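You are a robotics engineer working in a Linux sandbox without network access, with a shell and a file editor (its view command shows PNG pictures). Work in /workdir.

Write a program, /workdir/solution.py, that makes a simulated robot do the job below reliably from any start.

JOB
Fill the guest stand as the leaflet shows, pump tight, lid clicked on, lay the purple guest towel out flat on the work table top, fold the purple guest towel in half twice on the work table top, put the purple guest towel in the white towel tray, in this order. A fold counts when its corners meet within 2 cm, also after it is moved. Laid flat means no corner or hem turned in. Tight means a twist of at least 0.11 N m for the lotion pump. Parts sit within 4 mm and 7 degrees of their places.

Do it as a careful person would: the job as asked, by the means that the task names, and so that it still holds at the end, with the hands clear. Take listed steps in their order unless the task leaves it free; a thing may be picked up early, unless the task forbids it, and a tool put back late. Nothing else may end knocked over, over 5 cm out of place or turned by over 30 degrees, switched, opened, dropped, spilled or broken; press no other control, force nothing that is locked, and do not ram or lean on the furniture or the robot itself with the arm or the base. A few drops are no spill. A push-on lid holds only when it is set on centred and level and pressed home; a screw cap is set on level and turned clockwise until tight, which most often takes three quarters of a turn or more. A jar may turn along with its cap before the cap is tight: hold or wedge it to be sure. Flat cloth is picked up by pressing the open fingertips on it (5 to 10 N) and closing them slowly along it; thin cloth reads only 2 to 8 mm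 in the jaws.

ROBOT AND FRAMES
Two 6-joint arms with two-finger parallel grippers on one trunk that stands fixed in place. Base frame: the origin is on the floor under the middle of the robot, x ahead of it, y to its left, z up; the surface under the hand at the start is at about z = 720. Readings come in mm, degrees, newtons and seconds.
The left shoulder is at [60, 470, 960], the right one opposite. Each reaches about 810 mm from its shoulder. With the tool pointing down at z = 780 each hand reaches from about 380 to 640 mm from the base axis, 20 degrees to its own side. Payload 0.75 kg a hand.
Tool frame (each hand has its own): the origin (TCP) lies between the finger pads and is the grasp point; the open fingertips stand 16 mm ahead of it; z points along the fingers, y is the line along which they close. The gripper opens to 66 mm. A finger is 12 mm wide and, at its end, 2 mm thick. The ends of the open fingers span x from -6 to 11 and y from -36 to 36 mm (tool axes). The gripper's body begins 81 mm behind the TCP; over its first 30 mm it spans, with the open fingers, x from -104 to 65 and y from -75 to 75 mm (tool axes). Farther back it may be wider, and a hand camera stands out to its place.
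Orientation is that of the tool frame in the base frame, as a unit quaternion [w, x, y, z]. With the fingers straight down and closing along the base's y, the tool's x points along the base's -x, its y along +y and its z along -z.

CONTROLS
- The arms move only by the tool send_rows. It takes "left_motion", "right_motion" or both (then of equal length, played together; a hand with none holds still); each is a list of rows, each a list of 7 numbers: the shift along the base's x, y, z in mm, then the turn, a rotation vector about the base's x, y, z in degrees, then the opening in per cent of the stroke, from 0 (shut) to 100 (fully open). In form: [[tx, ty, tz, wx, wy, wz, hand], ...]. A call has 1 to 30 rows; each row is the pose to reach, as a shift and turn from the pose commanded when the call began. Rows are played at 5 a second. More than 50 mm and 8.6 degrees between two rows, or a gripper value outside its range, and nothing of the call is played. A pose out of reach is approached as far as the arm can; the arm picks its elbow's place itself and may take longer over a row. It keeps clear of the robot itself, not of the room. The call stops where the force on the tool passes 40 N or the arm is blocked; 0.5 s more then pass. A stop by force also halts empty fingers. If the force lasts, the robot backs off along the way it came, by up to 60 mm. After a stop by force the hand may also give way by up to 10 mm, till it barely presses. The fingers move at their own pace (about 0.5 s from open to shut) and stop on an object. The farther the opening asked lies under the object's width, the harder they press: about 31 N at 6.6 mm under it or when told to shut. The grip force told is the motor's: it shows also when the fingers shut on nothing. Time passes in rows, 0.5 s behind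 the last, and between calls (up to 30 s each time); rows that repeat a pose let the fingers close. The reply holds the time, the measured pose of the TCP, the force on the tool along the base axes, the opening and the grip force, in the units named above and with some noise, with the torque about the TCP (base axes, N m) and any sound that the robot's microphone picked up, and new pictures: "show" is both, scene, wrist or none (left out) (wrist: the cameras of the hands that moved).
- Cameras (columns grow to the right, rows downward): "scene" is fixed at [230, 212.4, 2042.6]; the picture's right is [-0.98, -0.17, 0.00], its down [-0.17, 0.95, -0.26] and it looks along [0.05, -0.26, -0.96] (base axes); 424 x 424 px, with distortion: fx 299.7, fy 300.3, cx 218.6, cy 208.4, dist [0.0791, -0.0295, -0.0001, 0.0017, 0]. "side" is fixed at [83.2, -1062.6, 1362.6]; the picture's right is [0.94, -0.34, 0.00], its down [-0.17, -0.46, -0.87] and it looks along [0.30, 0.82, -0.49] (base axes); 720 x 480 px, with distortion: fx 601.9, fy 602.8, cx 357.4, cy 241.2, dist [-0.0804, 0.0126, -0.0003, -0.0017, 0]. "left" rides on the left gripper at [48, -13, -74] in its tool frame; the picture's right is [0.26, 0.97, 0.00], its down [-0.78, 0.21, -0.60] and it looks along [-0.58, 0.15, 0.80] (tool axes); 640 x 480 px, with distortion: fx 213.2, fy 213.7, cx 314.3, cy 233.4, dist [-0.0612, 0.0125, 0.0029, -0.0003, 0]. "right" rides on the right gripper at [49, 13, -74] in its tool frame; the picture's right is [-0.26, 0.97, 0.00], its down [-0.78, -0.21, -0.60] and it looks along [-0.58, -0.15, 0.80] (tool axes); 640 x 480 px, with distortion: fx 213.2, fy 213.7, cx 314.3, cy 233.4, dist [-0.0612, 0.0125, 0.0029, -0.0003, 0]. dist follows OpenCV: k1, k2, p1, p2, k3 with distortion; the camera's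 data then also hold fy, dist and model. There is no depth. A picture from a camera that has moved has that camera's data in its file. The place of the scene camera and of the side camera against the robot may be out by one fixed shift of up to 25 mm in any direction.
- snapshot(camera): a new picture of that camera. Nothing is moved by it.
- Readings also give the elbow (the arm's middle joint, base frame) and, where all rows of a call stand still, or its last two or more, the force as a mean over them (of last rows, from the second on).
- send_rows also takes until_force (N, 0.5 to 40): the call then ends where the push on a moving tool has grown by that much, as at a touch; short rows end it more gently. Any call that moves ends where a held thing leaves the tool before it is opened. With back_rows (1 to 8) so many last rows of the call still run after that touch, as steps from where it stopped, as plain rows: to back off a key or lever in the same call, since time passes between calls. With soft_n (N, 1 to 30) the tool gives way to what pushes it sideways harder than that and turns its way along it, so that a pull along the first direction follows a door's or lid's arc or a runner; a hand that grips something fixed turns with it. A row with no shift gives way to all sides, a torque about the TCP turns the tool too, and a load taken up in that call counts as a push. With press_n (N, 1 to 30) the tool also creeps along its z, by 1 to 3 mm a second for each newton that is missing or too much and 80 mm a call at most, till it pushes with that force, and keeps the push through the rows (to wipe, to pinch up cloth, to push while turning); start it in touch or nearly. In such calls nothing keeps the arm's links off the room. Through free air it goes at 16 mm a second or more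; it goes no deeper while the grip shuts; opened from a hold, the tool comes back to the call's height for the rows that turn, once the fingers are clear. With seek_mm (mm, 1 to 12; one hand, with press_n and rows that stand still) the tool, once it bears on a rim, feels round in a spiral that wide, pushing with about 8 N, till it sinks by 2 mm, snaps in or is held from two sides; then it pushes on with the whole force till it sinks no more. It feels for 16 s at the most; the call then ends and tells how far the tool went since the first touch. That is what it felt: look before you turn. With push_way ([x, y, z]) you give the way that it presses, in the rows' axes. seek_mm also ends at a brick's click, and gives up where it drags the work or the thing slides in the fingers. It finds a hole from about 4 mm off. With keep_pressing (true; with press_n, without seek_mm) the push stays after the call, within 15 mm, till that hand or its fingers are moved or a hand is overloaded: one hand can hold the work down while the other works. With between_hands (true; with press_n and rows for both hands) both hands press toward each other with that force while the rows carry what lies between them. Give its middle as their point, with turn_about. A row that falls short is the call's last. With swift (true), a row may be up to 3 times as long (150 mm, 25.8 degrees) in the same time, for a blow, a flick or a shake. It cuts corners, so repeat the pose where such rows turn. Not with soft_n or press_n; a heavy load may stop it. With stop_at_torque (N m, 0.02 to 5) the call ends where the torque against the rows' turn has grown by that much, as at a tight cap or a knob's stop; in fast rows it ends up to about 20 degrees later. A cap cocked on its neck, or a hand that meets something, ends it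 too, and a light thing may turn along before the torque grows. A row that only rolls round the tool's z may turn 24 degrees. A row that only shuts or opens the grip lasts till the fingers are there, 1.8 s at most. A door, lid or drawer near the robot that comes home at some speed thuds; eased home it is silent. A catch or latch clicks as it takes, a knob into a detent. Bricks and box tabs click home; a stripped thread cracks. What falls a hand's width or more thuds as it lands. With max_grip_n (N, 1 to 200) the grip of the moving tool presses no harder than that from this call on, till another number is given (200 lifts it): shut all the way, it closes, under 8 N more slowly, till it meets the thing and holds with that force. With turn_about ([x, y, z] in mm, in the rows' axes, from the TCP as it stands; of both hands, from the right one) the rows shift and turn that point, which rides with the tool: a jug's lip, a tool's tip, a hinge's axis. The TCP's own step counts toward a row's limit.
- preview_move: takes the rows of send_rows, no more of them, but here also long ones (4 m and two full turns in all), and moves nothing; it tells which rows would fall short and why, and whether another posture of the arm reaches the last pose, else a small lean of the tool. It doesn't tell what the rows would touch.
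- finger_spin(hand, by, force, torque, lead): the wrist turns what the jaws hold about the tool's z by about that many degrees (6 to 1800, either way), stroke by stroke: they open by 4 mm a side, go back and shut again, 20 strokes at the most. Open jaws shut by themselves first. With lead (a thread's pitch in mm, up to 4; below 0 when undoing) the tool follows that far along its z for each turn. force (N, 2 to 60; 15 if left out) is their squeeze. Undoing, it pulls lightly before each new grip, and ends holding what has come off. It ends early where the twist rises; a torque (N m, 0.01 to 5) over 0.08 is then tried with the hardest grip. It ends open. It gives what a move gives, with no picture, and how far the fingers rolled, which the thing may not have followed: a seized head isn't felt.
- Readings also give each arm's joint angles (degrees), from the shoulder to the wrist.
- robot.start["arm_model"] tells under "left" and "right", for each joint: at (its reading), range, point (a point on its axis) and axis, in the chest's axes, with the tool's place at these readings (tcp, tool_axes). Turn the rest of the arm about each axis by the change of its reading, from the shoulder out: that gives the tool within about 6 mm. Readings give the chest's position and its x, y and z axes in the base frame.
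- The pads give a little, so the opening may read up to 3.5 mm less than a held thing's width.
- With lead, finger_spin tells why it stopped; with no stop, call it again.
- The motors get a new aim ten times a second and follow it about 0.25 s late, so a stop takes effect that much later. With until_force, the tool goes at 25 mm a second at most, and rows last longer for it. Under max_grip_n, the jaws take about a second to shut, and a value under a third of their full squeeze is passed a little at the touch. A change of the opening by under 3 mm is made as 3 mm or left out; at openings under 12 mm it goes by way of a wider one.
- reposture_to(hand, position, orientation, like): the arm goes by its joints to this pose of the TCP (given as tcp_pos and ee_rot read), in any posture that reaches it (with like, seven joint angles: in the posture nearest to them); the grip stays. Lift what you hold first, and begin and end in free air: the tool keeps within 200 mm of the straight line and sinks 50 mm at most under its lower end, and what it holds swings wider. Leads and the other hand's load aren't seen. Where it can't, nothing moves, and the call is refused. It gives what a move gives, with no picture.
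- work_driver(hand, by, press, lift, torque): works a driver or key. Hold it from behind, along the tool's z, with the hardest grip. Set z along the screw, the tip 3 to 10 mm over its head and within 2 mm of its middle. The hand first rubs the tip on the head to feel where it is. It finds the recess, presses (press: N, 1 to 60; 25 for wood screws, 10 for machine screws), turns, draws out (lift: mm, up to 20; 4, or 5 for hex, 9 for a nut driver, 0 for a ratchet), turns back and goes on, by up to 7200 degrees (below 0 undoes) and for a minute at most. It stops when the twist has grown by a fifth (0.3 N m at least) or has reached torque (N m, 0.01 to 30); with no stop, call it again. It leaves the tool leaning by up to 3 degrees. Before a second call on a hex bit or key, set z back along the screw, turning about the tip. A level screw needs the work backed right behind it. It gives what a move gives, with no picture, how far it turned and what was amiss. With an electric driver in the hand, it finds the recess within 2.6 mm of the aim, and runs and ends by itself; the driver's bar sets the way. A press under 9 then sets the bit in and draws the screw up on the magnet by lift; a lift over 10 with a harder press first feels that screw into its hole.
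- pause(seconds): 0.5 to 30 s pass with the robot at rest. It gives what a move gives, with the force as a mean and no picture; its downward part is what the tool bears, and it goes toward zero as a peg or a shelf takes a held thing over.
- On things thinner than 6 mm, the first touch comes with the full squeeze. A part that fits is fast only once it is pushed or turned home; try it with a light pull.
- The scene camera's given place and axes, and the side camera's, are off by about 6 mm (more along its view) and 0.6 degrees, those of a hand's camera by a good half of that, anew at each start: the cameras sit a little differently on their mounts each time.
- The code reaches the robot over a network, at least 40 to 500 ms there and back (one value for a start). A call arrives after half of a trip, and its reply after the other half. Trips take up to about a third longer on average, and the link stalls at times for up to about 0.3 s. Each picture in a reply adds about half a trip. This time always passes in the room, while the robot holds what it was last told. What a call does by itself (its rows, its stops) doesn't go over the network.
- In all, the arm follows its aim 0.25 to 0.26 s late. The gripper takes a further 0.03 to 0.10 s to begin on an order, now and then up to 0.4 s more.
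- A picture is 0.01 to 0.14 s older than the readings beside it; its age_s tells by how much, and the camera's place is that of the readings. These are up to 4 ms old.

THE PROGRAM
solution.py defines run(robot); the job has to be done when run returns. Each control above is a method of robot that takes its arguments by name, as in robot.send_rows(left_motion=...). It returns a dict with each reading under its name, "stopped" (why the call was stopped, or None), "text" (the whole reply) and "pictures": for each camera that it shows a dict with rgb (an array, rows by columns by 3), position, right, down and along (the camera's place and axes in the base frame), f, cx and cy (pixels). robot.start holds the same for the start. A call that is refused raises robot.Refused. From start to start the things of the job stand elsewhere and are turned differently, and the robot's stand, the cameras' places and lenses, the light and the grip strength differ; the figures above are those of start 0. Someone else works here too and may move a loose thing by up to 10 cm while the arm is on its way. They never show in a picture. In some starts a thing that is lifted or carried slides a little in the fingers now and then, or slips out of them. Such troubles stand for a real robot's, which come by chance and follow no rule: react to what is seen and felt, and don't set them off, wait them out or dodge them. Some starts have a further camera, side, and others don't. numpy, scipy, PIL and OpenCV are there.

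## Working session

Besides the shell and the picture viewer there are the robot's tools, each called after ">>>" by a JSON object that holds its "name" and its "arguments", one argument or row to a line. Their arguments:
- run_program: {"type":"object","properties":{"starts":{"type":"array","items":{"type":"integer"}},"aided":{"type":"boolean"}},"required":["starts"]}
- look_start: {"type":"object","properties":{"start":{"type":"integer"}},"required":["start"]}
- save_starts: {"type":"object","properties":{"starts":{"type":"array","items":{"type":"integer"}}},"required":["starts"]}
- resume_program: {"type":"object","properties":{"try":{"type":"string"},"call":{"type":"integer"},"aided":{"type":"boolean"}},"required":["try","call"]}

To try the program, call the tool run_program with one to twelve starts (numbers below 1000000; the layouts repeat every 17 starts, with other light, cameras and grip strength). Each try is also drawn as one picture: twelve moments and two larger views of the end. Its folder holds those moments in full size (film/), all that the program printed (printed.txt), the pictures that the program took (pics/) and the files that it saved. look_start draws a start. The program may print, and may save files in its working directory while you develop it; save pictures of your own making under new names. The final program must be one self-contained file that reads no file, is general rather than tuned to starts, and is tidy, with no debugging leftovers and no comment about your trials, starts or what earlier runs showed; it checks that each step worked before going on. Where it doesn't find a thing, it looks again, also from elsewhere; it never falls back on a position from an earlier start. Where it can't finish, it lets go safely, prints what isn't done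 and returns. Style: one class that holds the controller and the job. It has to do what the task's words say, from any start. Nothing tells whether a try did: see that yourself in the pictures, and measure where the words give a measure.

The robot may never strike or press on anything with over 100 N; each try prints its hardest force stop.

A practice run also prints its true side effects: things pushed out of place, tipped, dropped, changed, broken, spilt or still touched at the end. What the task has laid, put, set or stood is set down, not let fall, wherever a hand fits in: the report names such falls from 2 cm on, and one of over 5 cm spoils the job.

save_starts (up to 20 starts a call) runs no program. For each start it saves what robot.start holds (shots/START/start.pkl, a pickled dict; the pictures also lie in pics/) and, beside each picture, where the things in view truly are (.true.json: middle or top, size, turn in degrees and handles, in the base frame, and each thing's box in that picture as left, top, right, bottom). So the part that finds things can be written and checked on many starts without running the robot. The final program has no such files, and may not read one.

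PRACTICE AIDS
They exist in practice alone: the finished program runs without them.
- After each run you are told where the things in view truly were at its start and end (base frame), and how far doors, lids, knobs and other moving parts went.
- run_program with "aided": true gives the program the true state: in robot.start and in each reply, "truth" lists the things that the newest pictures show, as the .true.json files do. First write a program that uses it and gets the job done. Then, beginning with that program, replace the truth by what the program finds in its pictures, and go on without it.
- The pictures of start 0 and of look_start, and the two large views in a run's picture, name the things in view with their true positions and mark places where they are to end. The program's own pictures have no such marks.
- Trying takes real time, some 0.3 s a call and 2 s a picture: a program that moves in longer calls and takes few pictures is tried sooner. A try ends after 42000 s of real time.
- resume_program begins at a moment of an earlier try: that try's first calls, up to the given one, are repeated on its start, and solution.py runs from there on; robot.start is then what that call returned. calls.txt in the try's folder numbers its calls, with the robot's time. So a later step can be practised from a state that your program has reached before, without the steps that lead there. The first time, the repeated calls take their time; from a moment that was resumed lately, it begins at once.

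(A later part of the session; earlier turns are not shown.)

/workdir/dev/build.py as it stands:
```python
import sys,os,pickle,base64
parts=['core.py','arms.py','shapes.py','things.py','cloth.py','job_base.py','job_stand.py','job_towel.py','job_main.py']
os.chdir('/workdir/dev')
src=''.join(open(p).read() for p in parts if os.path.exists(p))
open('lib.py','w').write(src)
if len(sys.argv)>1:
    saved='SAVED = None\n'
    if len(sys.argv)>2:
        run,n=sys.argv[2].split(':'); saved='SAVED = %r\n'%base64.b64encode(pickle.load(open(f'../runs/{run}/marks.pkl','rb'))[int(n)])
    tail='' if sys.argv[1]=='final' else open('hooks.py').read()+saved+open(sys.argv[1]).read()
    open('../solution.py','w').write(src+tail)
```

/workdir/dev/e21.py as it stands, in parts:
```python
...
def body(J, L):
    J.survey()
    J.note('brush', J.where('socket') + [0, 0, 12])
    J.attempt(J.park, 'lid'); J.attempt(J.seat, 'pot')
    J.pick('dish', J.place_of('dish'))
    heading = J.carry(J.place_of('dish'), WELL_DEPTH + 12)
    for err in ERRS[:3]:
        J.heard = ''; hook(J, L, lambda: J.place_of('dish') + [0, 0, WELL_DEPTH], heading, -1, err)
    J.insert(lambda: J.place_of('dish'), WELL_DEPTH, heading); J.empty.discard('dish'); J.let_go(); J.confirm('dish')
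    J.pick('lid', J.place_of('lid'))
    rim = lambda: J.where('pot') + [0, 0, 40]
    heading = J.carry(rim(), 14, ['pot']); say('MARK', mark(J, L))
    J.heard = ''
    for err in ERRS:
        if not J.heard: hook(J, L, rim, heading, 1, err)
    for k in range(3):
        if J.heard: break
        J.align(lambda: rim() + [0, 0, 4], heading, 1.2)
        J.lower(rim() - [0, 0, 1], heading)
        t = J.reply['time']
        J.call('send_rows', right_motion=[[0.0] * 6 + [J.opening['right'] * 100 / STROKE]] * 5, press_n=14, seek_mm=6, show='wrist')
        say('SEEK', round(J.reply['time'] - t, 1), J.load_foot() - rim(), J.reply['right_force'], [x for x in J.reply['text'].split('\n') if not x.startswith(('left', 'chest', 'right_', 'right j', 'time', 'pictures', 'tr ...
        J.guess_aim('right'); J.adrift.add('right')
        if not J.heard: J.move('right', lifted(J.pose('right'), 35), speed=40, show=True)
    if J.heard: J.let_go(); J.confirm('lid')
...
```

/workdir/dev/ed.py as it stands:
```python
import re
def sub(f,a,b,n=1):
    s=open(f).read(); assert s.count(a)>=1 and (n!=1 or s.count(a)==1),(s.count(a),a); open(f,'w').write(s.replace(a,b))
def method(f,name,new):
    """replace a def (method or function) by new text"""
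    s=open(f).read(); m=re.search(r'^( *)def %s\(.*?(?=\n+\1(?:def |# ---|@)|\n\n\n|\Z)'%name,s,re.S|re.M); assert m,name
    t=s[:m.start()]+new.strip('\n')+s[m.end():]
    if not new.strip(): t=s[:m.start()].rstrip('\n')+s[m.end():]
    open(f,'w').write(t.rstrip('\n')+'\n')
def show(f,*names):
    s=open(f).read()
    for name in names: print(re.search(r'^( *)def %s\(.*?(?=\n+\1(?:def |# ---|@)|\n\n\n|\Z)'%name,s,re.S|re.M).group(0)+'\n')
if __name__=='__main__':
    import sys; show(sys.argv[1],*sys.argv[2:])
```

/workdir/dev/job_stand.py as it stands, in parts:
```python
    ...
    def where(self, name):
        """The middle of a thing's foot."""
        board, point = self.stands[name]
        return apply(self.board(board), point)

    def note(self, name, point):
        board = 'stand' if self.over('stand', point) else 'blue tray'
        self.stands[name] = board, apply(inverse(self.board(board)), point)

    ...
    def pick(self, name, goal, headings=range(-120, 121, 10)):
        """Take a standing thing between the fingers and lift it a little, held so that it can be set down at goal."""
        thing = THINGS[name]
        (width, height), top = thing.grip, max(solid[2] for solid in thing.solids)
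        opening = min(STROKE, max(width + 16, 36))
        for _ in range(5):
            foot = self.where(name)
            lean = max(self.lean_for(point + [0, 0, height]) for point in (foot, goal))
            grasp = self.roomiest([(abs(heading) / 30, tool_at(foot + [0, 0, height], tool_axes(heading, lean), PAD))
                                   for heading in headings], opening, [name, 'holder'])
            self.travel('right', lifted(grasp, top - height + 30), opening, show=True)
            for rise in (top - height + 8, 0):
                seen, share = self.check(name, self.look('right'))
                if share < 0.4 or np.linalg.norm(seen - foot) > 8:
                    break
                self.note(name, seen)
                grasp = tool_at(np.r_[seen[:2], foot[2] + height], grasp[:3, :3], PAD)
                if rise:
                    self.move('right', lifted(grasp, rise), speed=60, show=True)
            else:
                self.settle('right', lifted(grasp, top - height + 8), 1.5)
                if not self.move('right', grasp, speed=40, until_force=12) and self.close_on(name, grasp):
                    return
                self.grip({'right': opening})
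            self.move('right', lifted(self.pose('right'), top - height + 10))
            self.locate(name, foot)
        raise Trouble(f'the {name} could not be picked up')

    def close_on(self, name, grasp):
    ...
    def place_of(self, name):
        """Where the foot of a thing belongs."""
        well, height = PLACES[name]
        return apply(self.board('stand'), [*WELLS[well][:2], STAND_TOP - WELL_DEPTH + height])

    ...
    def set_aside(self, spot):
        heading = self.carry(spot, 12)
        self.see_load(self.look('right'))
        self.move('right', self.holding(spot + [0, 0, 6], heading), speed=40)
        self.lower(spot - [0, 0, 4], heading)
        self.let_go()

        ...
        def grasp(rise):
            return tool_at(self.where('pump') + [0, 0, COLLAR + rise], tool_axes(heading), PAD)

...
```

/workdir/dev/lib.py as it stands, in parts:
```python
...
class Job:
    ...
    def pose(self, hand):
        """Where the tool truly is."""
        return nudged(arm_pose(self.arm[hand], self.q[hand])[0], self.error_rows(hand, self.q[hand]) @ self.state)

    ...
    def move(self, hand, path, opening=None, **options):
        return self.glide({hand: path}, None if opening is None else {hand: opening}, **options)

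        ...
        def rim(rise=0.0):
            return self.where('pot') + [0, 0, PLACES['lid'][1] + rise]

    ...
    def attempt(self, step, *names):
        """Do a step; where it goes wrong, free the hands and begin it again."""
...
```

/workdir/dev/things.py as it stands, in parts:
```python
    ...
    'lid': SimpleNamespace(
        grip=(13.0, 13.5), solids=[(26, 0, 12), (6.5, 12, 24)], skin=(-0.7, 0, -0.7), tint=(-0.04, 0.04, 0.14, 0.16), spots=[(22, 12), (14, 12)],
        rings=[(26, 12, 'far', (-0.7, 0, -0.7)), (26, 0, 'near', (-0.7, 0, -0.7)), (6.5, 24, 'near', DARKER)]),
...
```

View /workdir/v/b.png

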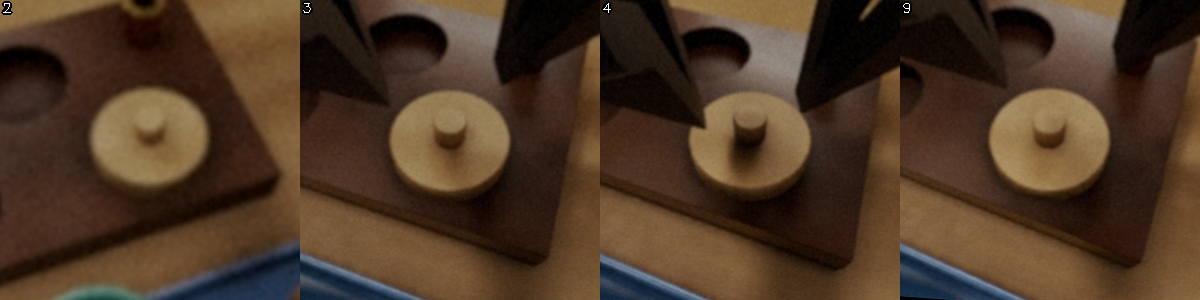

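```bash
cd /workdir/dev; python - <<'E'
from ed import *
sub('job_stand.py',"""                if not self.move('right', grasp, speed=40, until_force=12) and self.close_on(name, grasp):
                    return""","""                self.move('right', grasp, speed=40, until_force=12)
                if self.pose('right')[2, 3] < grasp[2, 3] + 4.5 and self.close_on(name, grasp):
                    return""")
sub('things.py',"grip=(13.0, 13.5)","grip=(13.0, 14.5)")
sub('e21.py',"""    J.note('brush', J.where('socket') + [0, 0, 12])
    J.attempt(J.park, 'lid'); ""","""    spot = J.place_of('flask') + [0, 0, 14]; J.pick('lid', spot); J.set_aside(spot)
    J.note('brush', J.where('socket') + [0, 0, 12])
    """)
E
python build.py e21.py; cat mock.py | head -60
```

```text
"""kinematic stand-in for smoke tests: python3 mock.py [start]"""
import sys,os,pickle,json,glob,numpy as np
sys.path.insert(0,'/workdir'); import solution as S
from scipy.spatial.transform import Rotation
class Mock:
    class Refused(Exception): pass
    def __init__(s,k):
        s.start=pickle.load(open(f'/workdir/shots/{k}/start.pkl','rb')); s.r=dict(s.start); T={}
        for f in glob.glob(f'/workdir/shots/{k}/**/*.true.json',recursive=True):
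            j=json.load(open(f))
            for t in (j if isinstance(j,list) else j['things']): T[t['name']]=t
        s.start['truth']=list(T.values()); s.arm={h:S.arm_of(s.start,h) for h in S.HANDS}; s.q={h:s.arm[h]['at'] for h in S.HANDS}; s.n=0
    def reply(s):
        s.n+=1; r=dict(s.r); r['stopped']=None; r['text']=''; r['pictures']=s.start['pictures']; r['truth']=s.start['truth']
        for h in S.HANDS:
            T=S.arm_pose(s.arm[h],s.q[h])[0]; x,y,z,w=Rotation.from_matrix(T[:3,:3]).as_quat(); r[h+'_tcp_pos']=list(T[:3,3]); r[h+'_ee_rot']=[w,x,y,z]; r[h+'_joint angles']=list(np.insert(s.q[h],2,0)); r[h+'_mean force']=[0,0,0]
        return r
    def send_rows(s,**k):
        for h in S.HANDS:
            m=k.get(h+'_motion')
            if m is None: continue
            assert 1<=len(m)<=30 and all(0<=a[6]<=100 for a in m); json.dumps(m); T0=S.arm_pose(s.arm[h],s.q[h])[0]; last=T0
            for a in m:
                T=S.nudged(T0,np.array(a[:6])); d=S.offset(T,last); assert np.linalg.norm(d[:3])<=50 and np.linalg.norm(d[3:])<=(24 if 'stop_at_torque' in k else 8.6),d; last=T
                s.q[h],room=S.arm_joints(s.arm[h],T,s.q[h])
            if room<0: print('mock: out of reach',h,T[:3,3].round(),round(room,1))
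            s.r[h+'_opening']=m[-1][6]*.66
        return s.reply()
    def snapshot(s,camera): return {'pictures':{camera:s.start['pictures'][camera]}}
    def __getattr__(s,n): return lambda **k:s.reply()
os.makedirs('/tmp/mock',exist_ok=True); os.chdir('/tmp/mock'); open('log.txt','w')
m=Mock(int(sys.argv[1]) if len(sys.argv)>1 else 0); S.run(m); print('calls',m.n); t=open('log.txt').read(); print(t[t.index('Traceback'):] if 'Traceback' in t else '')
```

>>> {"name": "run_program", "arguments": {
  "starts": [18,22,23,26,27,3],
  "aided": true
}}

```text
start 18: the program ran to its end; ended at 195 s after 97 calls; force stops 0; side effects: none; picture: runs/051_start18/film.png
truly, at the start (base frame, mm): guest stand middle [510.0, -390.0, 745.0], turned -90.0 degrees; round soap dish middle [375.0, -315.0, 739.0], turned -90.0 degrees; round rose soap middle [310.0, -315.0, 736.0], turned -90.0 degrees; tooth mug middle [376.0, -388.0, 763.0], turned -90.0 degrees; guest toothbrush middle [275.0, -406.0, 736.0], turned 0.0 degrees; lotion flask middle [311.0, -372.0, 763.0], turned -90.0 degrees; cotton wool pot middle [316.0, -433.0, 745.0], turned -90.0 degrees; lotion pump middle [368.0, -470.0, 759.0], turned -90.0 degrees; wooden pot lid middle [478.0, -442.0, 756.0], turned -90.0 degrees; purple guest towel middle [426.0, -70.0, 739.0], its own corners [[344.0, 19.0, 724.0], [419.0, -93.0, 723.0], [344.0, -180.0, 723.0], [556.0, -42.0, 723.0]], 30% lying open; work table top top [600.0, -38.0, 720.0], turned -90.0 degrees; guest towel tray top [403.0, 280.0, 725.0], turned -89.0 degrees; toiletries tray middle [328.0, -390.0, 745.0], turned -90.0 degrees; white towel tray middle [403.0, 280.0, 735.0], turned -89.0 degrees
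truly, at the end (base frame, mm): guest stand middle [507.0, -391.0, 745.0], turned -89.0 degrees; round soap dish middle [473.0, -348.0, 744.0], turned -107.0 degrees; round rose soap middle [310.0, -315.0, 736.0], turned -90.0 degrees; tooth mug middle [376.0, -388.0, 763.0], turned -90.0 degrees; guest toothbrush middle [275.0, -406.0, 736.0], turned 0.0 degrees; lotion flask middle [311.0, -372.0, 763.0], turned -90.0 degrees; cotton wool pot middle [476.0, -443.0, 750.0], turned -110.0 degrees; lotion pump middle [368.0, -470.0, 759.0], turned -90.0 degrees; wooden pot lid middle [476.0, -443.0, 774.0], turned -21.0 degrees; purple guest towel middle [426.0, -70.0, 739.0], its own corners [[344.0, 19.0, 724.0], [419.0, -93.0, 723.0], [344.0, -180.0, 723.0], [556.0, -42.0, 723.0]], 30% lying open; work table top top [600.0, -38.0, 720.0], turned -90.0 degrees; guest towel tray top [403.0, 280.0, 725.0], turned -89.0 degrees; toiletries tray middle [328.0, -390.0, 745.0], turned -90.0 degrees; damp guest towel middle [452.0, -822.0, 775.0], its own corners [[543.0, -791.0, 763.0], [444.0, -736.0, 763.0], [294.0, -914.0, 763.0], [549.0, -928.0, 764.0]], 49% lying open; white towel tray middle [403.0, 280.0, 735.0], turned -89.0 degrees; wet flannel middle [747.0, -780.0, 775.0], its own corners [[873.0, -762.0, 763.0], [786.0, -758.0, 763.0], [600.0, -811.0, 763.0], [793.0, -874.0, 763.0]], 49% lying open

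start 22: the program ran to its end; ended at 28 s after 14 calls; force stops 0; side effects: none; picture: runs/051_start22/film.png
truly, at the start (base frame, mm): guest stand middle [460.0, -390.0, 745.0], turned -90.0 degrees; round soap dish middle [325.0, -315.0, 739.0], turned -90.0 degrees; round rose soap middle [260.0, -315.0, 736.0], turned -90.0 degrees; tooth mug middle [326.0, -388.0, 763.0], turned -90.0 degrees; guest toothbrush middle [225.0, -406.0, 736.0], turned 0.0 degrees; lotion flask middle [261.0, -372.0, 763.0], turned -90.0 degrees; cotton wool pot middle [266.0, -433.0, 745.0], turned -90.0 degrees; lotion pump middle [318.0, -470.0, 759.0], turned -90.0 degrees; wooden pot lid middle [428.0, -442.0, 756.0], turned -90.0 degrees; purple guest towel middle [376.0, -70.0, 739.0], its own corners [[294.0, 19.0, 724.0], [369.0, -93.0, 723.0], [294.0, -180.0, 723.0], [506.0, -42.0, 723.0]], 30% lying open; work table top top [550.0, -38.0, 720.0], turned -90.0 degrees; guest towel tray top [403.0, 285.0, 725.0], turned -123.0 degrees; toiletries tray middle [278.0, -390.0, 745.0], turned -90.0 degrees; white towel tray middle [403.0, 285.0, 735.0], turned -123.0 degrees
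truly, at the end (base frame, mm): guest stand middle [460.0, -390.0, 745.0], turned -90.0 degrees; round soap dish middle [325.0, -315.0, 739.0], turned -90.0 degrees; round rose soap middle [260.0, -315.0, 736.0], turned -90.0 degrees; tooth mug middle [326.0, -388.0, 763.0], turned -90.0 degrees; guest toothbrush middle [225.0, -406.0, 736.0], turned 0.0 degrees; lotion flask middle [261.0, -372.0, 763.0], turned -90.0 degrees; cotton wool pot middle [266.0, -433.0, 745.0], turned -90.0 degrees; lotion pump middle [318.0, -470.0, 759.0], turned -90.0 degrees; wooden pot lid middle [490.0, -318.0, 756.0], turned -90.0 degrees; purple guest towel middle [376.0, -70.0, 739.0], its own corners [[294.0, 19.0, 724.0], [369.0, -93.0, 723.0], [294.0, -180.0, 723.0], [506.0, -42.0, 723.0]], 30% lying open; work table top top [550.0, -38.0, 720.0], turned -90.0 degrees; guest towel tray top [403.0, 285.0, 725.0], turned -123.0 degrees; toiletries tray middle [278.0, -390.0, 745.0], turned -90.0 degrees; guest stand leaflet middle [822.0, -254.0, 853.0], turned -90.0 degrees; white towel tray middle [403.0, 285.0, 735.0], turned -123.0 degrees
there is no room for the hand; trying again
there is no room for the hand; trying again
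there is no room for the hand; trying again
CRASH Trouble('there is no room for the hand')

start 23: the program ran to its end; ended at 246 s after 112 calls; force stops 28, the hardest at 54 N; side effects: guest dish is still touched; guest tumbler is still touched; picture: runs/051_start23/film.png
truly, at the start (base frame, mm): guest stand middle [560.0, -390.0, 745.0], turned -90.0 degrees; round soap dish middle [416.0, -316.0, 739.0], turned -89.0 degrees; round rose soap middle [351.0, -317.0, 736.0], turned -89.0 degrees; tooth mug middle [419.0, -389.0, 763.0], turned -89.0 degrees; guest toothbrush middle [318.0, -409.0, 736.0], turned 1.0 degrees; lotion flask middle [354.0, -374.0, 763.0], turned -89.0 degrees; cotton wool pot middle [360.0, -435.0, 745.0], turned -89.0 degrees; lotion pump middle [412.0, -471.0, 759.0], turned -89.0 degrees; wooden pot lid middle [528.0, -442.0, 756.0], turned -90.0 degrees; purple guest towel middle [476.0, -70.0, 739.0], its own corners [[394.0, 19.0, 724.0], [469.0, -93.0, 723.0], [394.0, -180.0, 723.0], [606.0, -42.0, 723.0]], 30% lying open; work table top top [650.0, -38.0, 720.0], turned -90.0 degrees; guest towel tray top [455.0, 297.0, 725.0], turned -102.0 degrees; toiletries tray middle [371.0, -392.0, 745.0], turned -89.0 degrees; white towel tray middle [455.0, 297.0, 735.0], turned -102.0 degrees
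truly, at the end (base frame, mm): guest stand middle [561.0, -390.0, 745.0], turned -90.0 degrees; round soap dish middle [543.0, -349.0, 800.0], turned -116.0 degrees; round rose soap middle [353.0, -316.0, 736.0], turned -89.0 degrees; tooth mug middle [437.0, -384.0, 766.0], turned -91.0 degrees; guest toothbrush middle [320.0, -408.0, 736.0], turned 1.0 degrees; lotion flask middle [356.0, -373.0, 763.0], turned -89.0 degrees; cotton wool pot middle [529.0, -441.0, 750.0], turned 141.0 degrees; lotion pump middle [416.0, -470.0, 759.0], turned -88.0 degrees; wooden pot lid middle [592.0, -321.0, 756.0], turned -90.0 degrees; purple guest towel middle [476.0, -70.0, 739.0], its own corners [[394.0, 19.0, 724.0], [469.0, -93.0, 723.0], [394.0, -180.0, 723.0], [606.0, -42.0, 723.0]], 30% lying open; work table top top [650.0, -38.0, 720.0], turned -90.0 degrees; guest towel tray top [455.0, 297.0, 725.0], turned -102.0 degrees; toiletries tray middle [373.0, -391.0, 745.0], turned -89.0 degrees; white towel tray middle [455.0, 297.0, 735.0], turned -102.0 degrees; guest stand leaflet middle [928.0, -230.0, 853.0], turned -92.0 degrees
CRASH Trouble('the dish would not go into its place')

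start 26: the program ran to its end; ended at 185 s after 95 calls; force stops 0; side effects: none; picture: runs/051_start26/film.png
truly, at the start (base frame, mm): guest stand middle [510.0, -390.0, 745.0], turned -90.0 degrees; round soap dish middle [366.0, -333.0, 739.0], turned -91.0 degrees; round rose soap middle [301.0, -332.0, 736.0], turned -91.0 degrees; tooth mug middle [366.0, -406.0, 763.0], turned -91.0 degrees; guest toothbrush middle [265.0, -422.0, 736.0], turned -1.0 degrees; lotion flask middle [301.0, -389.0, 763.0], turned -91.0 degrees; cotton wool pot middle [305.0, -450.0, 745.0], turned -91.0 degrees; lotion pump middle [356.0, -488.0, 759.0], turned -91.0 degrees; wooden pot lid middle [478.0, -442.0, 756.0], turned -90.0 degrees; purple guest towel middle [426.0, -70.0, 739.0], its own corners [[344.0, 19.0, 724.0], [419.0, -93.0, 723.0], [344.0, -180.0, 723.0], [556.0, -42.0, 723.0]], 30% lying open; work table top top [600.0, -38.0, 720.0], turned -90.0 degrees; guest towel tray top [431.0, 292.0, 725.0], turned -78.0 degrees; toiletries tray middle [318.0, -407.0, 745.0], turned -91.0 degrees; white towel tray middle [431.0, 292.0, 735.0], turned -78.0 degrees; damp guest towel middle [452.0, -822.0, 775.0], its own corners [[543.0, -791.0, 763.0], [444.0, -736.0, 763.0], [294.0, -914.0, 763.0], [549.0, -928.0, 764.0]], 49% lying open
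truly, at the end (base frame, mm): guest stand middle [508.0, -390.0, 745.0], turned -89.0 degrees; round soap dish middle [474.0, -350.0, 744.0], turned -107.0 degrees; round rose soap middle [301.0, -332.0, 736.0], turned -91.0 degrees; tooth mug middle [366.0, -406.0, 763.0], turned -91.0 degrees; guest toothbrush middle [264.0, -422.0, 736.0], turned -1.0 degrees; lotion flask middle [301.0, -389.0, 763.0], turned -91.0 degrees; cotton wool pot middle [478.0, -443.0, 750.0], turned -116.0 degrees; lotion pump middle [356.0, -488.0, 759.0], turned -91.0 degrees; wooden pot lid middle [478.0, -443.0, 774.0], turned -24.0 degrees; purple guest towel middle [426.0, -70.0, 739.0], its own corners [[344.0, 19.0, 724.0], [419.0, -93.0, 723.0], [344.0, -180.0, 723.0], [556.0, -42.0, 723.0]], 30% lying open; work table top top [600.0, -38.0, 720.0], turned -90.0 degrees; guest towel tray top [431.0, 292.0, 725.0], turned -78.0 degrees; toiletries tray middle [318.0, -407.0, 745.0], turned -91.0 degrees; damp guest towel middle [452.0, -822.0, 775.0], its own corners [[543.0, -791.0, 763.0], [444.0, -736.0, 763.0], [294.0, -914.0, 763.0], [549.0, -928.0, 764.0]], 49% lying open; white towel tray middle [431.0, 292.0, 735.0], turned -78.0 degrees; guest stand leaflet middle [860.0, -231.0, 853.0], turned -93.0 degrees

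start 27: the program ran to its end; ended at 239 s after 102 calls; force stops 0; side effects: none; picture: runs/051_start27/film.png
truly, at the start (base frame, mm): guest stand middle [589.0, -392.0, 745.0], turned -87.0 degrees; round soap dish middle [425.0, -315.0, 739.0], turned -90.0 degrees; round rose soap middle [360.0, -315.0, 736.0], turned -90.0 degrees; tooth mug middle [426.0, -388.0, 763.0], turned -90.0 degrees; guest toothbrush middle [325.0, -406.0, 736.0], turned 0.0 degrees; lotion flask middle [361.0, -372.0, 763.0], turned -90.0 degrees; cotton wool pot middle [366.0, -433.0, 745.0], turned -90.0 degrees; lotion pump middle [418.0, -470.0, 759.0], turned -90.0 degrees; wooden pot lid middle [559.0, -445.0, 756.0], turned -87.0 degrees; purple guest towel middle [476.0, -70.0, 739.0], its own corners [[394.0, 19.0, 724.0], [469.0, -93.0, 723.0], [394.0, -180.0, 723.0], [606.0, -42.0, 723.0]], 30% lying open; work table top top [650.0, -38.0, 720.0], turned -90.0 degrees; guest towel tray top [466.0, 252.0, 725.0], turned -73.0 degrees; toiletries tray middle [378.0, -390.0, 745.0], turned -90.0 degrees; white towel tray middle [466.0, 252.0, 735.0], turned -73.0 degrees
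truly, at the end (base frame, mm): guest stand middle [586.0, -392.0, 745.0], turned -86.0 degrees; round soap dish middle [550.0, -353.0, 744.0], turned -106.0 degrees; round rose soap middle [360.0, -315.0, 736.0], turned -90.0 degrees; tooth mug middle [426.0, -388.0, 763.0], turned -90.0 degrees; guest toothbrush middle [325.0, -406.0, 736.0], turned 0.0 degrees; lotion flask middle [361.0, -372.0, 763.0], turned -90.0 degrees; cotton wool pot middle [558.0, -445.0, 750.0], turned -78.0 degrees; lotion pump middle [419.0, -470.0, 759.0], turned -85.0 degrees; wooden pot lid middle [558.0, -445.0, 774.0], turned -47.0 degrees; purple guest towel middle [476.0, -70.0, 739.0], its own corners [[394.0, 19.0, 724.0], [469.0, -93.0, 723.0], [394.0, -180.0, 723.0], [606.0, -42.0, 723.0]], 30% lying open; work table top top [650.0, -38.0, 720.0], turned -90.0 degrees; guest towel tray top [466.0, 252.0, 725.0], turned -73.0 degrees; toiletries tray middle [378.0, -390.0, 745.0], turned -90.0 degrees; damp guest towel middle [502.0, -822.0, 775.0], its own corners [[593.0, -791.0, 763.0], [494.0, -736.0, 763.0], [344.0, -914.0, 763.0], [599.0, -928.0, 764.0]], 49% lying open; guest stand leaflet middle [929.0, -254.0, 853.0], turned -91.0 degrees; wet flannel middle [797.0, -780.0, 775.0], its own corners [[923.0, -762.0, 763.0], [836.0, -758.0, 763.0], [650.0, -811.0, 763.0], [843.0, -874.0, 763.0]], 49% lying open

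start 3: the program ran to its end; ended at 193 s after 95 calls; force stops 0; side effects: none; picture: runs/051_start3/film.png
truly, at the start (base frame, mm): guest stand middle [510.0, -340.0, 745.0], turned -90.0 degrees; round soap dish middle [367.0, -277.0, 739.0], turned -89.0 degrees; round rose soap middle [302.0, -278.0, 736.0], turned -89.0 degrees; tooth mug middle [369.0, -350.0, 763.0], turned -89.0 degrees; guest toothbrush middle [268.0, -369.0, 736.0], turned 1.0 degrees; lotion flask middle [304.0, -335.0, 763.0], turned -89.0 degrees; cotton wool pot middle [310.0, -396.0, 745.0], turned -89.0 degrees; lotion pump middle [362.0, -432.0, 759.0], turned -89.0 degrees; wooden pot lid middle [478.0, -392.0, 756.0], turned -90.0 degrees; purple guest towel middle [426.0, -20.0, 739.0], its own corners [[344.0, 69.0, 724.0], [419.0, -43.0, 723.0], [344.0, -130.0, 723.0], [556.0, 8.0, 723.0]], 30% lying open; work table top top [600.0, 12.0, 720.0], turned -90.0 degrees; guest towel tray top [449.0, 334.0, 725.0], turned -99.0 degrees; toiletries tray middle [321.0, -353.0, 745.0], turned -89.0 degrees; white towel tray middle [449.0, 334.0, 735.0], turned -99.0 degrees
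truly, at the end (base frame, mm): guest stand middle [507.0, -340.0, 745.0], turned -90.0 degrees; round soap dish middle [474.0, -298.0, 744.0], turned -118.0 degrees; round rose soap middle [302.0, -278.0, 736.0], turned -89.0 degrees; tooth mug middle [369.0, -350.0, 763.0], turned -89.0 degrees; guest toothbrush middle [269.0, -370.0, 736.0], turned 1.0 degrees; lotion flask middle [304.0, -335.0, 763.0], turned -89.0 degrees; cotton wool pot middle [477.0, -392.0, 750.0], turned -117.0 degrees; lotion pump middle [364.0, -432.0, 759.0], turned -89.0 degrees; wooden pot lid middle [477.0, -392.0, 774.0], turned -24.0 degrees; purple guest towel middle [426.0, -20.0, 739.0], its own corners [[344.0, 69.0, 724.0], [419.0, -43.0, 723.0], [344.0, -130.0, 723.0], [556.0, 8.0, 723.0]], 30% lying open; work table top top [600.0, 12.0, 720.0], turned -90.0 degrees; guest towel tray top [449.0, 334.0, 725.0], turned -99.0 degrees; toiletries tray middle [322.0, -353.0, 745.0], turned -89.0 degrees; damp guest towel middle [452.0, -772.0, 775.0], its own corners [[543.0, -741.0, 763.0], [444.0, -686.0, 763.0], [294.0, -864.0, 763.0], [549.0, -878.0, 764.0]], 49% lying open; guest stand leaflet middle [865.0, -203.0, 853.0], turned -96.0 degrees; wet flannel middle [747.0, -730.0, 775.0], its own corners [[873.0, -712.0, 763.0], [786.0, -708.0, 763.0], [600.0, -761.0, 763.0], [793.0, -824.0, 763.0]], 49% lying open
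```

```bash
cd /workdir; for s in 18 26 27 3 23; do echo "-- $s"; grep -E "^(HOOK|SEEK)" runs/051_start$s/log.txt | sed 's/  */ /g' | cut -c1-420; done; grep STOP runs/051_start23/log.txt | head -5 | cut -c1-260
```

```text
-- 18
HOOK dish (0, 0) [ 3.3 1. -0.5] [ 0.4 -0.2 -2.8] [-1.9 -0.6 -7.6] seen [-1.6 -0.6 -7.2] tilt [ 0.2 -0.1] [-0.6, 0.1, 0.3] [-0.1, 0.0, -2.4] 
HOOK dish (0, 2) [ 4.9 1.5 -0.1] [-1.4 -0. -3.5] [-2. 0.6 -8. ] seen [-1.7 0.6 -7.8] tilt [ 0.4 -0.4] [3.3, 0.3, -1.7] [0.8, 0.0, -2.1] 
HOOK dish (0, -2) [ 5.3 -1.5 0.5] [ 1. -2. 0.5] [-1.2 0.7 -8.1] seen [-3.3 -1.5 -8.7] tilt [-9. 9.3] [-3.2, -1.4, 3.5] [0.4, 1.3, -1.4] 
HOOK lid (0, 0) [-5.5 -3.1 -1.7] [-1. -1.6 -2.8] [ 0.6 -1.1 -2.3] seen [ 0.7 -1.6 -0.7] tilt [-0.1 -0.6] [-3.2, -1.1, 1.4] [-7.1, 0.2, 9.9] 
HOOK lid (0, 2) [-4.3 0.5 -0.4] [ 0.5 0.1 -0.4] [ 4.8 -0.2 -0.1] seen [ 3.5 -0.8 0.1] tilt [0. 0.9] [-6.6, -0.6, 11.0] [-3.3, -1.8, 11.3] 
HOOK lid (0, -2) [-3.1 -4.2 -1. ] [-0.4 -2.3 -2. ] [ 1.7 -1.5 -1.1] seen [ 1.9 -1.7 -0.2] tilt [ 0.2 -1.4] [-7.9, -1.1, 12.4] [-10.5, 0.0, 14.1] 
HOOK lid (-1.5, 0) [-5.9 -1. -0.7] [-1.2 -0.5 -0.8] [ 2.2 0. -0.3] seen [ 1.8 -0.3 -0.4] tilt [ 0.4 -0.2] [-1.6, 0.6, 4.3] [-6.0, 0.1, 14.6] 
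HOOK lid (1.5, 0) [-1.3 -0.6 -0.9] [ 2.7 -0.4 -2.3] [ 2.8 0.1 -6.2] seen [ 3. 0.1 -5.8] tilt [ 0.5 -0.9] [-1.5, 0.7, 2.0] [-0.2, 0.4, 0.8] 
SEEK 2.7 [ 3.1 0.3 -8.5] [1.6, -0.2, 6.7] ['the right tool went since the first touch: [2.1, 1.0, -8.0]', 'heard: snap', 'stopped in row 5 (right hand): it sank and bears again, or is held from two sides; the commanded pose is now the measured one']
-- 26
HOOK dish (0, 0) [ 3.8 0.2 -1.9] [-1.1 -0.5 -3.7] [-1.3 -0.7 -7.7] seen [-1. -0.7 -7.7] tilt [ 0.1 -0.1] [-1.3, 0.3, -2.1] [-2.2, -0.9, -2.5] 
HOOK dish (0, 2) [2.5 3.1 0.1] [-3.2 -1.9 -5.4] [-3.5 -2.2 -8.7] seen [ 0.8 0.5 -7.2] tilt [ 8.9 -10.2] [-1.0, -1.6, -1.7] [-2.0, -2.1, -0.6] 
HOOK dish (0, -2) [ 2.3 -0.6 -1.3] [-1.2 -1.2 -4.3] [-2.6 -1.5 -8. ] seen [-2.6 -1.5 -7.9] tilt [0.8 0.3] [-1.8, -0.3, -1.2] [-2.2, -0.4, -2.8] 
HOOK lid (0, 0) [-4.9 -1. -1.8] [ 0.1 0. -2.1] [-0. -0. -7.1] seen [ 0.8 0.1 -7.2] tilt [0.5 0.7] [-4.1, 0.5, 1.9] [-3.7, -0.4, -0.2] 
HOOK lid (0, 2) [-4.3 0.8 -1.2] [ 0.5 0.6 -5.8] [ 0.4 0.9 -6.9] seen [ 0.9 0.5 -7.2] tilt [0.3 1.4] [1.5, -0.7, 1.6] [-4.1, -0.6, 1.4] 
HOOK lid (0, -2) [-4.6 -4. -0.5] [-0.1 -0.9 -2.7] [ 0.2 -0.6 -7.4] seen [ 0.9 -0.1 -7.5] tilt [ 0.5 -0. ] [-2.9, 1.2, 3.7] [-2.4, 0.2, 2.2] 
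HOOK lid (-1.5, 0) [-6. 0.1 -1.2] [ 0.7 0.4 -0.8] [-0.7 0.7 -6.9] seen [-0. 0.6 -6.9] tilt [ 0.5 -0.7] [-1.1, 0.4, 2.8] [-3.2, -0.3, -1.3] 
HOOK lid (1.5, 0) [-3.4 -0.3 -1.1] [ 1. 0.2 -6.1] [ 1.1 -0. -7.5] seen [ 1.7 -0. -7.6] tilt [ 0.6 -0.1] [0.6, 0.5, 2.4] [-3.5, -0.2, 4.4] 
SEEK 3.7 [ 2.2 0.3 -8.3] [-2.2, -0.2, 7.3] ['the right tool went since the first touch: [0.0, 0.0, -1.0]', 'heard: snap', 'stopped in row 5 (right hand): it sank and bears again, or is held from two sides; the commanded pose is now the measured one']
-- 27
HOOK dish (0, 0) [ 2.9 0.7 -1.7] [-1.1 -0.4 -2.7] [-1.9 -1.3 -8.2] seen [-1.3 -1. -8.1] tilt [0. 0.5] [0.0, -0.4, -0.9] [-2.8, -0.2, -2.6] 
HOOK dish (0, 2) [ 2.3 3.5 -0. ] [-1.3 1. -0.1] [-1.5 0.5 -1. ] seen [-1.3 0.4 -0.1] tilt [ 0.8 -0. ] [4.7, 0.6, -0.3] [-4.8, -0.9, 3.6] 
HOOK dish (0, -2) [ 2.2 -1.2 -1.4] [-1.9 -1.5 -2.6] [-3.9 -1.9 -9. ] seen [-2.5 -1.9 -8.9] tilt [0.1 0.4] [0.5, 0.0, -2.0] [2.0, 0.9, -1.7] 
HOOK lid (0, 0) [-6.7 -2.7 -3.4] [ 0.7 0.2 -6. ] [ 0.3 0.9 -8.4] seen [-0.3 0.4 -7.7] tilt [0. 1.7] [-0.7, 0.3, 1.4] [0.7, 0.3, 1.1] 
HOOK lid (0, 2) [-6.2 2.2 -0.9] [ 1.1 1.8 -0.2] [ 1.8 1.3 -6.8] seen [ 1.1 0.7 -6.3] tilt [-0.4 2.1] [-1.3, 0.0, 1.2] [3.1, 0.4, 1.1] 
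HOOK lid (0, -2) [-4.8 -3.5 -0.9] [-0.1 -1.1 -4.4] [ 0.3 -0.8 -7.2] seen [ 0.7 -0.3 -7.9] tilt [ 0.7 -0. ] [-2.8, -0.9, 6.1] [-3.8, 0.0, 1.9] 
HOOK lid (-1.5, 0) [-7.8 0.3 -1.6] [ 0.4 -0.3 -3.8] [-0.2 -0.5 -7.1] seen [ 0.6 -0.3 -7.5] tilt [ 0.4 -0.7] [-0.8, -0.5, 0.3] [-1.1, 0.7, 1.1] 
HOOK lid (1.5, 0) [-3.1 -0.6 -1.3] [ 0.9 -0. -5.7] [ 2. 0.3 -6.1] seen [ 2.1 0.2 -5.9] tilt [0.1 1.2] [-2.6, 0.4, 2.0] [-8.5, -0.1, 0.6] 
SEEK 13.3 [ 1. -0.3 -7.6] [-1.9, 0.5, 4.5] ['the right tool went since the first touch: [-0.7, -0.6, -7.5]', 'heard: snap', 'stopped in row 5 (right hand): it sank and bears again, or is held from two sides; the commanded pose is now the measured one']
-- 3
HOOK dish (0, 0) [ 2. 0.7 -2.2] [-0.9 -0.8 -3. ] [-1.8 -1.2 -6.2] seen [-1.1 -0.9 -6.4] tilt [0.2 0. ] [0.5, -0.4, -1.5] [-3.5, -1.1, -0.8] 
HOOK dish (0, 2) [ 1.9 4.5 -0.1] [-0.7 -0.3 -2.4] [-2.4 -0.2 -7. ] seen [-1.8 -0.2 -6.9] tilt [-0.4 0.7] [-0.9, -2.1, 0.1] [-2.0, -1.5, -1.3] 
HOOK dish (0, -2) [ 3.3 -0.6 -0.8] [ 0.2 -1.9 -0.5] [ 0.9 -1.1 -1.8] seen [-0.8 -2.9 -1.3] tilt [-6.8 6.2] [-1.2, -0.8, 1.9] [-0.8, 0.0, 3.2] 
HOOK lid (0, 0) [-3.9 -1.9 -1.3] [ 0.2 0.1 -5.2] [ 0.9 0.1 -7.2] seen [ 1.8 0.6 -7.6] tilt [ 0.3 -0.4] [-2.6, 0.2, 0.2] [-4.6, -0.7, 2.5] 
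HOOK lid (0, 2) [-4.5 0.6 -0.8] [-0.4 -0.4 -0.9] [ 0.9 1.3 -7.4] seen [ 0.7 1.4 -7.1] tilt [0.3 0.8] [-10.8, -1.8, 8.6] [-5.3, -1.1, 1.8] 
HOOK lid (0, -2) [-5.6 -3.2 -1.2] [ 0.3 -0.8 -4.7] [ 0.7 -0.6 -6.6] seen [ 1.7 0.1 -7.2] tilt [ 0.3 -1.1] [-4.0, -0.1, 0.3] [-2.1, -0.5, 2.8] 
HOOK lid (-1.5, 0) [-6.1 -0.9 -1.3] [-3.1 -0.5 -1.4] [-0.2 -0.2 -0.8] seen [ 0.2 0.2 -0.7] tilt [-0.1 -1.5] [-8.7, -1.1, 12.5] [-11.4, -2.6, 9.8] 
HOOK lid (1.5, 0) [-3.1 -0.6 -0.9] [ 1.6 -1.1 -5.6] [ 1. -0.7 -6.9] seen [ 1.1 -0.5 -7.2] tilt [-0. 0.3] [-0.6, 0.3, 0.9] [-3.6, -1.3, 0.6] 
SEEK 5.0 [ 2.5 0.9 -8.6] [-2.6, 0.5, 4.6] ['the right tool went since the first touch: [-0.5, -0.1, -1.0]', 'heard: snap', 'stopped in row 5 (right hand): it sank and bears again, or is held from two sides; the commanded pose is now the measured one']
-- 23
HOOK dish (0, 0) [ 3.9 1.7 -0.4] [-0.8 0.1 -1.6] [-0.8 -0.4 -7.6] seen [-0.9 -0.4 -7.2] tilt [0.1 0.3] [-1.2, -0.8, 0.0] [-1.3, -0.5, -1.8] 
HOOK dish (0, 2) [2.8 2.5 0.2] [1.5 2. 0.1] [ 1.5 1.4 -0.8] seen [ 1.9 2.3 -0.4] tilt [ 2.2 -1.2] [3.0, 0.7, 3.8] [-4.4, -1.5, 7.2] 
HOOK dish (0, -2) [ 3.9 -1.4 -0.9] [ 0.3 -2.1 -0.4] [ 1.5 -1.6 -1.8] seen [-0.6 -2.9 -1.4] tilt [-7. 5.9] [0.5, 0.2, 1.3] [-1.0, 0.3, 4.9] 
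  STOP 82 stopped in row 5 (right hand): the force on the tool passed its limit at 44 N (the readings are from after the stop); the commanded pose is now the measured one ['stops so far: 1, the hardest at 44 N', 'stopped in row 5 (right hand): the force on the
  STOP 83 stopped in row 7 (right hand): the force on the tool passed its limit at 40 N (the readings are from after the stop); the commanded pose is now the measured one ['stops so far: 2, the hardest at 44 N', 'stopped in row 7 (right hand): the force on the
  STOP 84 stopped in row 7 (right hand): the force on the tool passed its limit at 40 N (the readings are from after the stop); the commanded pose is now the measured one ['stops so far: 3, the hardest at 44 N', 'stopped in row 7 (right hand): the force on the
  STOP 85 stopped in row 7 (right hand): the force on the tool passed its limit at 40 N (the readings are from after the stop); the commanded pose is now the measured one ['stops so far: 4, the hardest at 44 N', 'stopped in row 7 (right hand): the force on the
  STOP 86 stopped in row 7 (right hand): the force on the tool passed its limit at 49 N (the readings are from after the stop); the commanded pose is now the measured one ['stops so far: 5, the hardest at 49 N', 'stopped in row 7 (right hand): the force on the
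```

```bash
cd /workdir/dev
python ss.py 049 | cut -c1-520; grep -A45 "== screw" ../runs/049_start30/log.txt | sed 's/  */ /g' | cut -c1-130
```

```text
start17 | things(0)0 | mug(3)7 -1! | flask(20)35 -1! | pump(36)66 -1!t | pump(58)121
start18 | things(0)0 | mug(2)6 -1! | flask(16)33 7 -1! | pump(40)77 -2!t | pump(63)137 Htttt Htttt HtTTT | nozzle(117)299 H | toothbrush(130)330 -0! | bristles(163)446 G | lid(179)525 | pot(190)552 -0! | dish(206)586 -1! | lid(221)615 7 7 7 7 7 7 8 8 NOTE the lid would not go into its place 279 7 8 7 7 7 7 7 7 NOTE the lid would not go into its place 337 STOP349:the force on the tool change 7 7
start19 | things(0)0 | mug(4)10 -1! | flask(18)39 8 0!
start21 | things(0)0 | mug(2)6 0! | flask(19)37 8 -0! | pump(41)79 -2!t | pump(69)179 Htttt Htttt Htttt
start22 | things(0)0 | mug(2)6 -2! | flask(17)32 -1! | pump(34)64 -1!t | pump(60)160 Htttt H H Htttt Ht STOP110:the force on the tool passedTTT HTTT | nozzle(145)396
start23 | things(0)0 | mug(3)8 2! | flask(19)40 -1! | pump(35)81 -2!t | pump(65)186 Htttt Htttt Htttt HTTT | nozzle(132)394 H | toothbrush(141)412 1! | bristles(171)567 G G G | lid(213)721 | pot(225)750 -1! | dish(239)782 4! 7 9 8 7 7 4! 7 NOTE the dish would not go into its place 294 -1! | lid(313)931 7 8 7 7 7 7 7 7 NOTE the lid would not go into its place 361 STOP372:the force on the tool change 7 7 7 7 7 7 7 7 NOTE the lid would not go into its place 423 7 7 7 8 7 7 7 7 NOTE the lid would not go into its place 
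start24 | things(0)0 | mug(2)6 -1! | flask(17)33 7 -1! | pump(37)70 -3!t | pump(63)130
start26 | things(0)0 | mug(3)7 -1! | flask(17)33 9 -1! | pump(34)69 -1!t | pump(61)131 Htttt Htttt Htttt HTTT | nozzle(124)318 | toothbrush(125)318 0! | bristles(157)433 G | lid(172)545 STOP175:the force on the tool change | pot(188)584 -1! | dish(201)611 6 4! 1! -1! | lid(234)682
start27 | things(0)0 | mug(3)8 -2! | flask(19)43 -2! | pump(36)84 -6!t | pump(62)188 Htttt Htttt HtTTT | nozzle(118)371 H H | toothbrush(138)477 0! | bristles(172)575 STOP179:the force on the tool change G | lid(197)648
start3 | things(0)0 | mug(2)5 0! | flask(18)34 -2! | pump(35)70
start30 | things(0)0 | mug(4)11 -2! | flask(19)41 8 -1! | pump(40)82 -1!t | pump(68)182 Htttt Ht STOP98:the force on the tool passedTtt Htttt HttT STOP137:the force on the tool passedT STOP140:the force on the tool passed H STOP155:the force on the tool passedT STOP157:the force on the tool passedtT STOP161:the force on the tool passedT STOP164:the force on the tool passedtt H STOP178:the force on the tool passedtttt H STOP195:the force on the tool passedtT STOP199:the force on the tool passedtt NOTE the pump would
start33 | things(0)0 | mug(2)6 -2! | flask(15)32 -1! | pump(32)66 -5!t | pump(59)164 Htttt Htttt Htttt H HTTT | nozzle(132)378 H | toothbrush(142)397
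== screw the pump tight (68) 182.4
 pump seen 0.6 [-3.3 0.6 38.9] TRUE pump [34. 72. 48.] tilt 0 yaw 121.0 TRUE flask [29. 70. 10.] tilt 0 yaw 144.0
 pump seen 0.82 [-0.6 0.9 36.2] TRUE pump [34. 72. 48.] tilt 0 yaw 121.0 TRUE flask [29. 70. 10.] tilt 0 yaw 144.0
 head 16.5 [-0.3 0.1 88.5]
 press [ 0.8 0.7 -0. ] [1.7, 0.6, 17.9] -0.8200786305860674 []
 press [ 0.3 0.7 -0. ] [-1.7, -0.1, 12.4] -0.7056983408972428 []
 turn -8 [ 0.4 0.6 35.4] [-2.7, -0.8, 10.2] 0.01 False
 turn -57 [ 0.5 -0.5 34.7] [-1.8, -0.8, 10.5] 0.03 False
 turn -107 [ 0.8 0.8 34.2] [-3.2, -0.6, 12.7] 0.04 False
 turn -150 [ 2.2 1.2 33.9] [-0.8, 1.1, 12.4] 0.06 False
 pump seen 0.51 [-1.2 0.8 33.5] TRUE pump [25. 69. 47.] tilt 0 yaw -70.0 TRUE flask [30. 70. 10.] tilt 0 yaw 139.0
 pump seen 0.43 [-0.6 0.5 33. ] TRUE pump [25. 69. 47.] tilt 0 yaw -70.0 TRUE flask [30. 70. 10.] tilt 0 yaw 139.0
 pump seen 0.8 [ 0. 1. 35.1] TRUE pump [25. 69. 47.] tilt 0 yaw -70.0 TRUE flask [30. 70. 10.] tilt 0 yaw 139.0
 head 16.5 [-0.5 0.7 85.5]
 press [ 0.8 0.3 -0. ] [1.0, 0.2, 27.7] -0.9813258802652172 []
 press [ 0.3 0.3 -0. ] [-5.1, -1.3, 10.2] -0.15127074080567127 []
 press [ 1. 0.4 -0. ] [0.7, 0.9, 26.2] -0.6839890514526132 []
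 turn -19 [ 3.5 0.6 34. ] [1.1, 0.2, 25.7] 0.0 False
 STOP 98 stopped in row 8 (right hand): the force on the tool passed its limit at 40 N (the readings are from after the stop); the
 turn -44 [ 3.7 1.5 34.8] [-2.6, -0.3, 6.5] 0.03 True
 press [ 2.1 -0.2 -0. ] [-1.3, 0.7, 35.7] -0.8811467413521541 ['stops so far: 1, the hardest at 40 N']
 press [ 0.7 -0.3 -0. ] [-4.1, 0.0, 17.0] -0.48029639413061886 ['stops so far: 1, the hardest at 40 N']
 turn -94 [ 2.4 1. 33.8] [-0.5, 0.6, 18.2] -0.03 False
 turn -144 [ 2.2 1.4 33.1] [0.8, -0.5, 19.8] 0.06 False
 pump seen 0.34 [-0.1 0.6 34.3] TRUE pump [36. 73. 45.] tilt 0 yaw 116.0 TRUE flask [31. 70. 10.] tilt 0 yaw 137.0
 pump seen 0.39 [ 0.2 0.7 34.4] TRUE pump [36. 73. 45.] tilt 0 yaw 116.0 TRUE flask [31. 70. 10.] tilt 0 yaw 137.0
 pump seen 0.78 [ 0.1 0.9 34.6] TRUE pump [36. 73. 45.] tilt 0 yaw 116.0 TRUE flask [31. 70. 10.] tilt 0 yaw 137.0
 head 16.5 [ 1.2 0.8 85.3]
 press [ 2.1 0.4 -0. ] [-2.0, -0.4, 31.9] -1.4512389431778274 ['stops so far: 1, the hardest at 40 N']
 press [ 0.4 0.5 -0. ] [-3.3, -1.1, 14.1] -1.4229368027858982 ['stops so far: 1, the hardest at 40 N']
 press [ 1. 0.7 -0. ] [2.3, 1.6, 26.3] -1.7427012090382732 ['stops so far: 1, the hardest at 40 N']
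 turn -13 [ 2.7 0.2 32.6] [-3.5, 0.5, 21.2] 0.05 False
 turn -63 [ 3. 0.5 32.4] [-3.4, 0.2, 22.8] 0.09 False
 turn -113 [ 2.5 1.6 31.8] [1.4, -0.4, 25.4] 0.03 False
 turn -150 [ 3.1 1.8 31.3] [0.5, 0.2, 25.2] 0.02 False
 pump seen 0.9 [-0.8 0.1 34.7] TRUE pump [25. 70. 44.] tilt 0 yaw -70.0 TRUE flask [30. 71. 10.] tilt 0 yaw 135.0
 pump seen 0.7 [ 0.3 0. 36.4] TRUE pump [25. 70. 44.] tilt 0 yaw -70.0 TRUE flask [30. 71. 10.] tilt 0 yaw 135.0
 pump seen 0.84 [-0. 0.8 33.9] TRUE pump [25. 70. 44.] tilt 0 yaw -70.0 TRUE flask [30. 71. 10.] tilt 0 yaw 135.0
 head 16.5 [ 0.4 0.4 83.2]
 press [ 2.1 0.3 -0. ] [-2.5, 0.1, 36.9] -1.6302385787801086 ['stops so far: 1, the hardest at 40 N']
 press [ 1.1 0.1 -0. ] [-3.3, -0.2, 16.8] -0.9261268087672079 ['stops so far: 1, the hardest at 40 N']
 press [ 1.4 0.1 -0. ] [2.3, 1.2, 27.6] -1.2392099816427162 ['stops so far: 1, the hardest at 40 N']
 turn -17 [ 4.3 0. 32.3] [0.5, 0.9, 23.5] 0.09 False
 turn -65 [ 3.7 -1.6 32.2] [-0.8, -1.1, 23.9] 0.12 False
 turn -114 [ 2.1 -2.2 32.1] [-5.0, -3.0, 28.5] 0.33 False
 STOP 137 stopped in row 9 (right hand): the force on the tool passed its limit at 47 N (the readings are from after the stop); th
```

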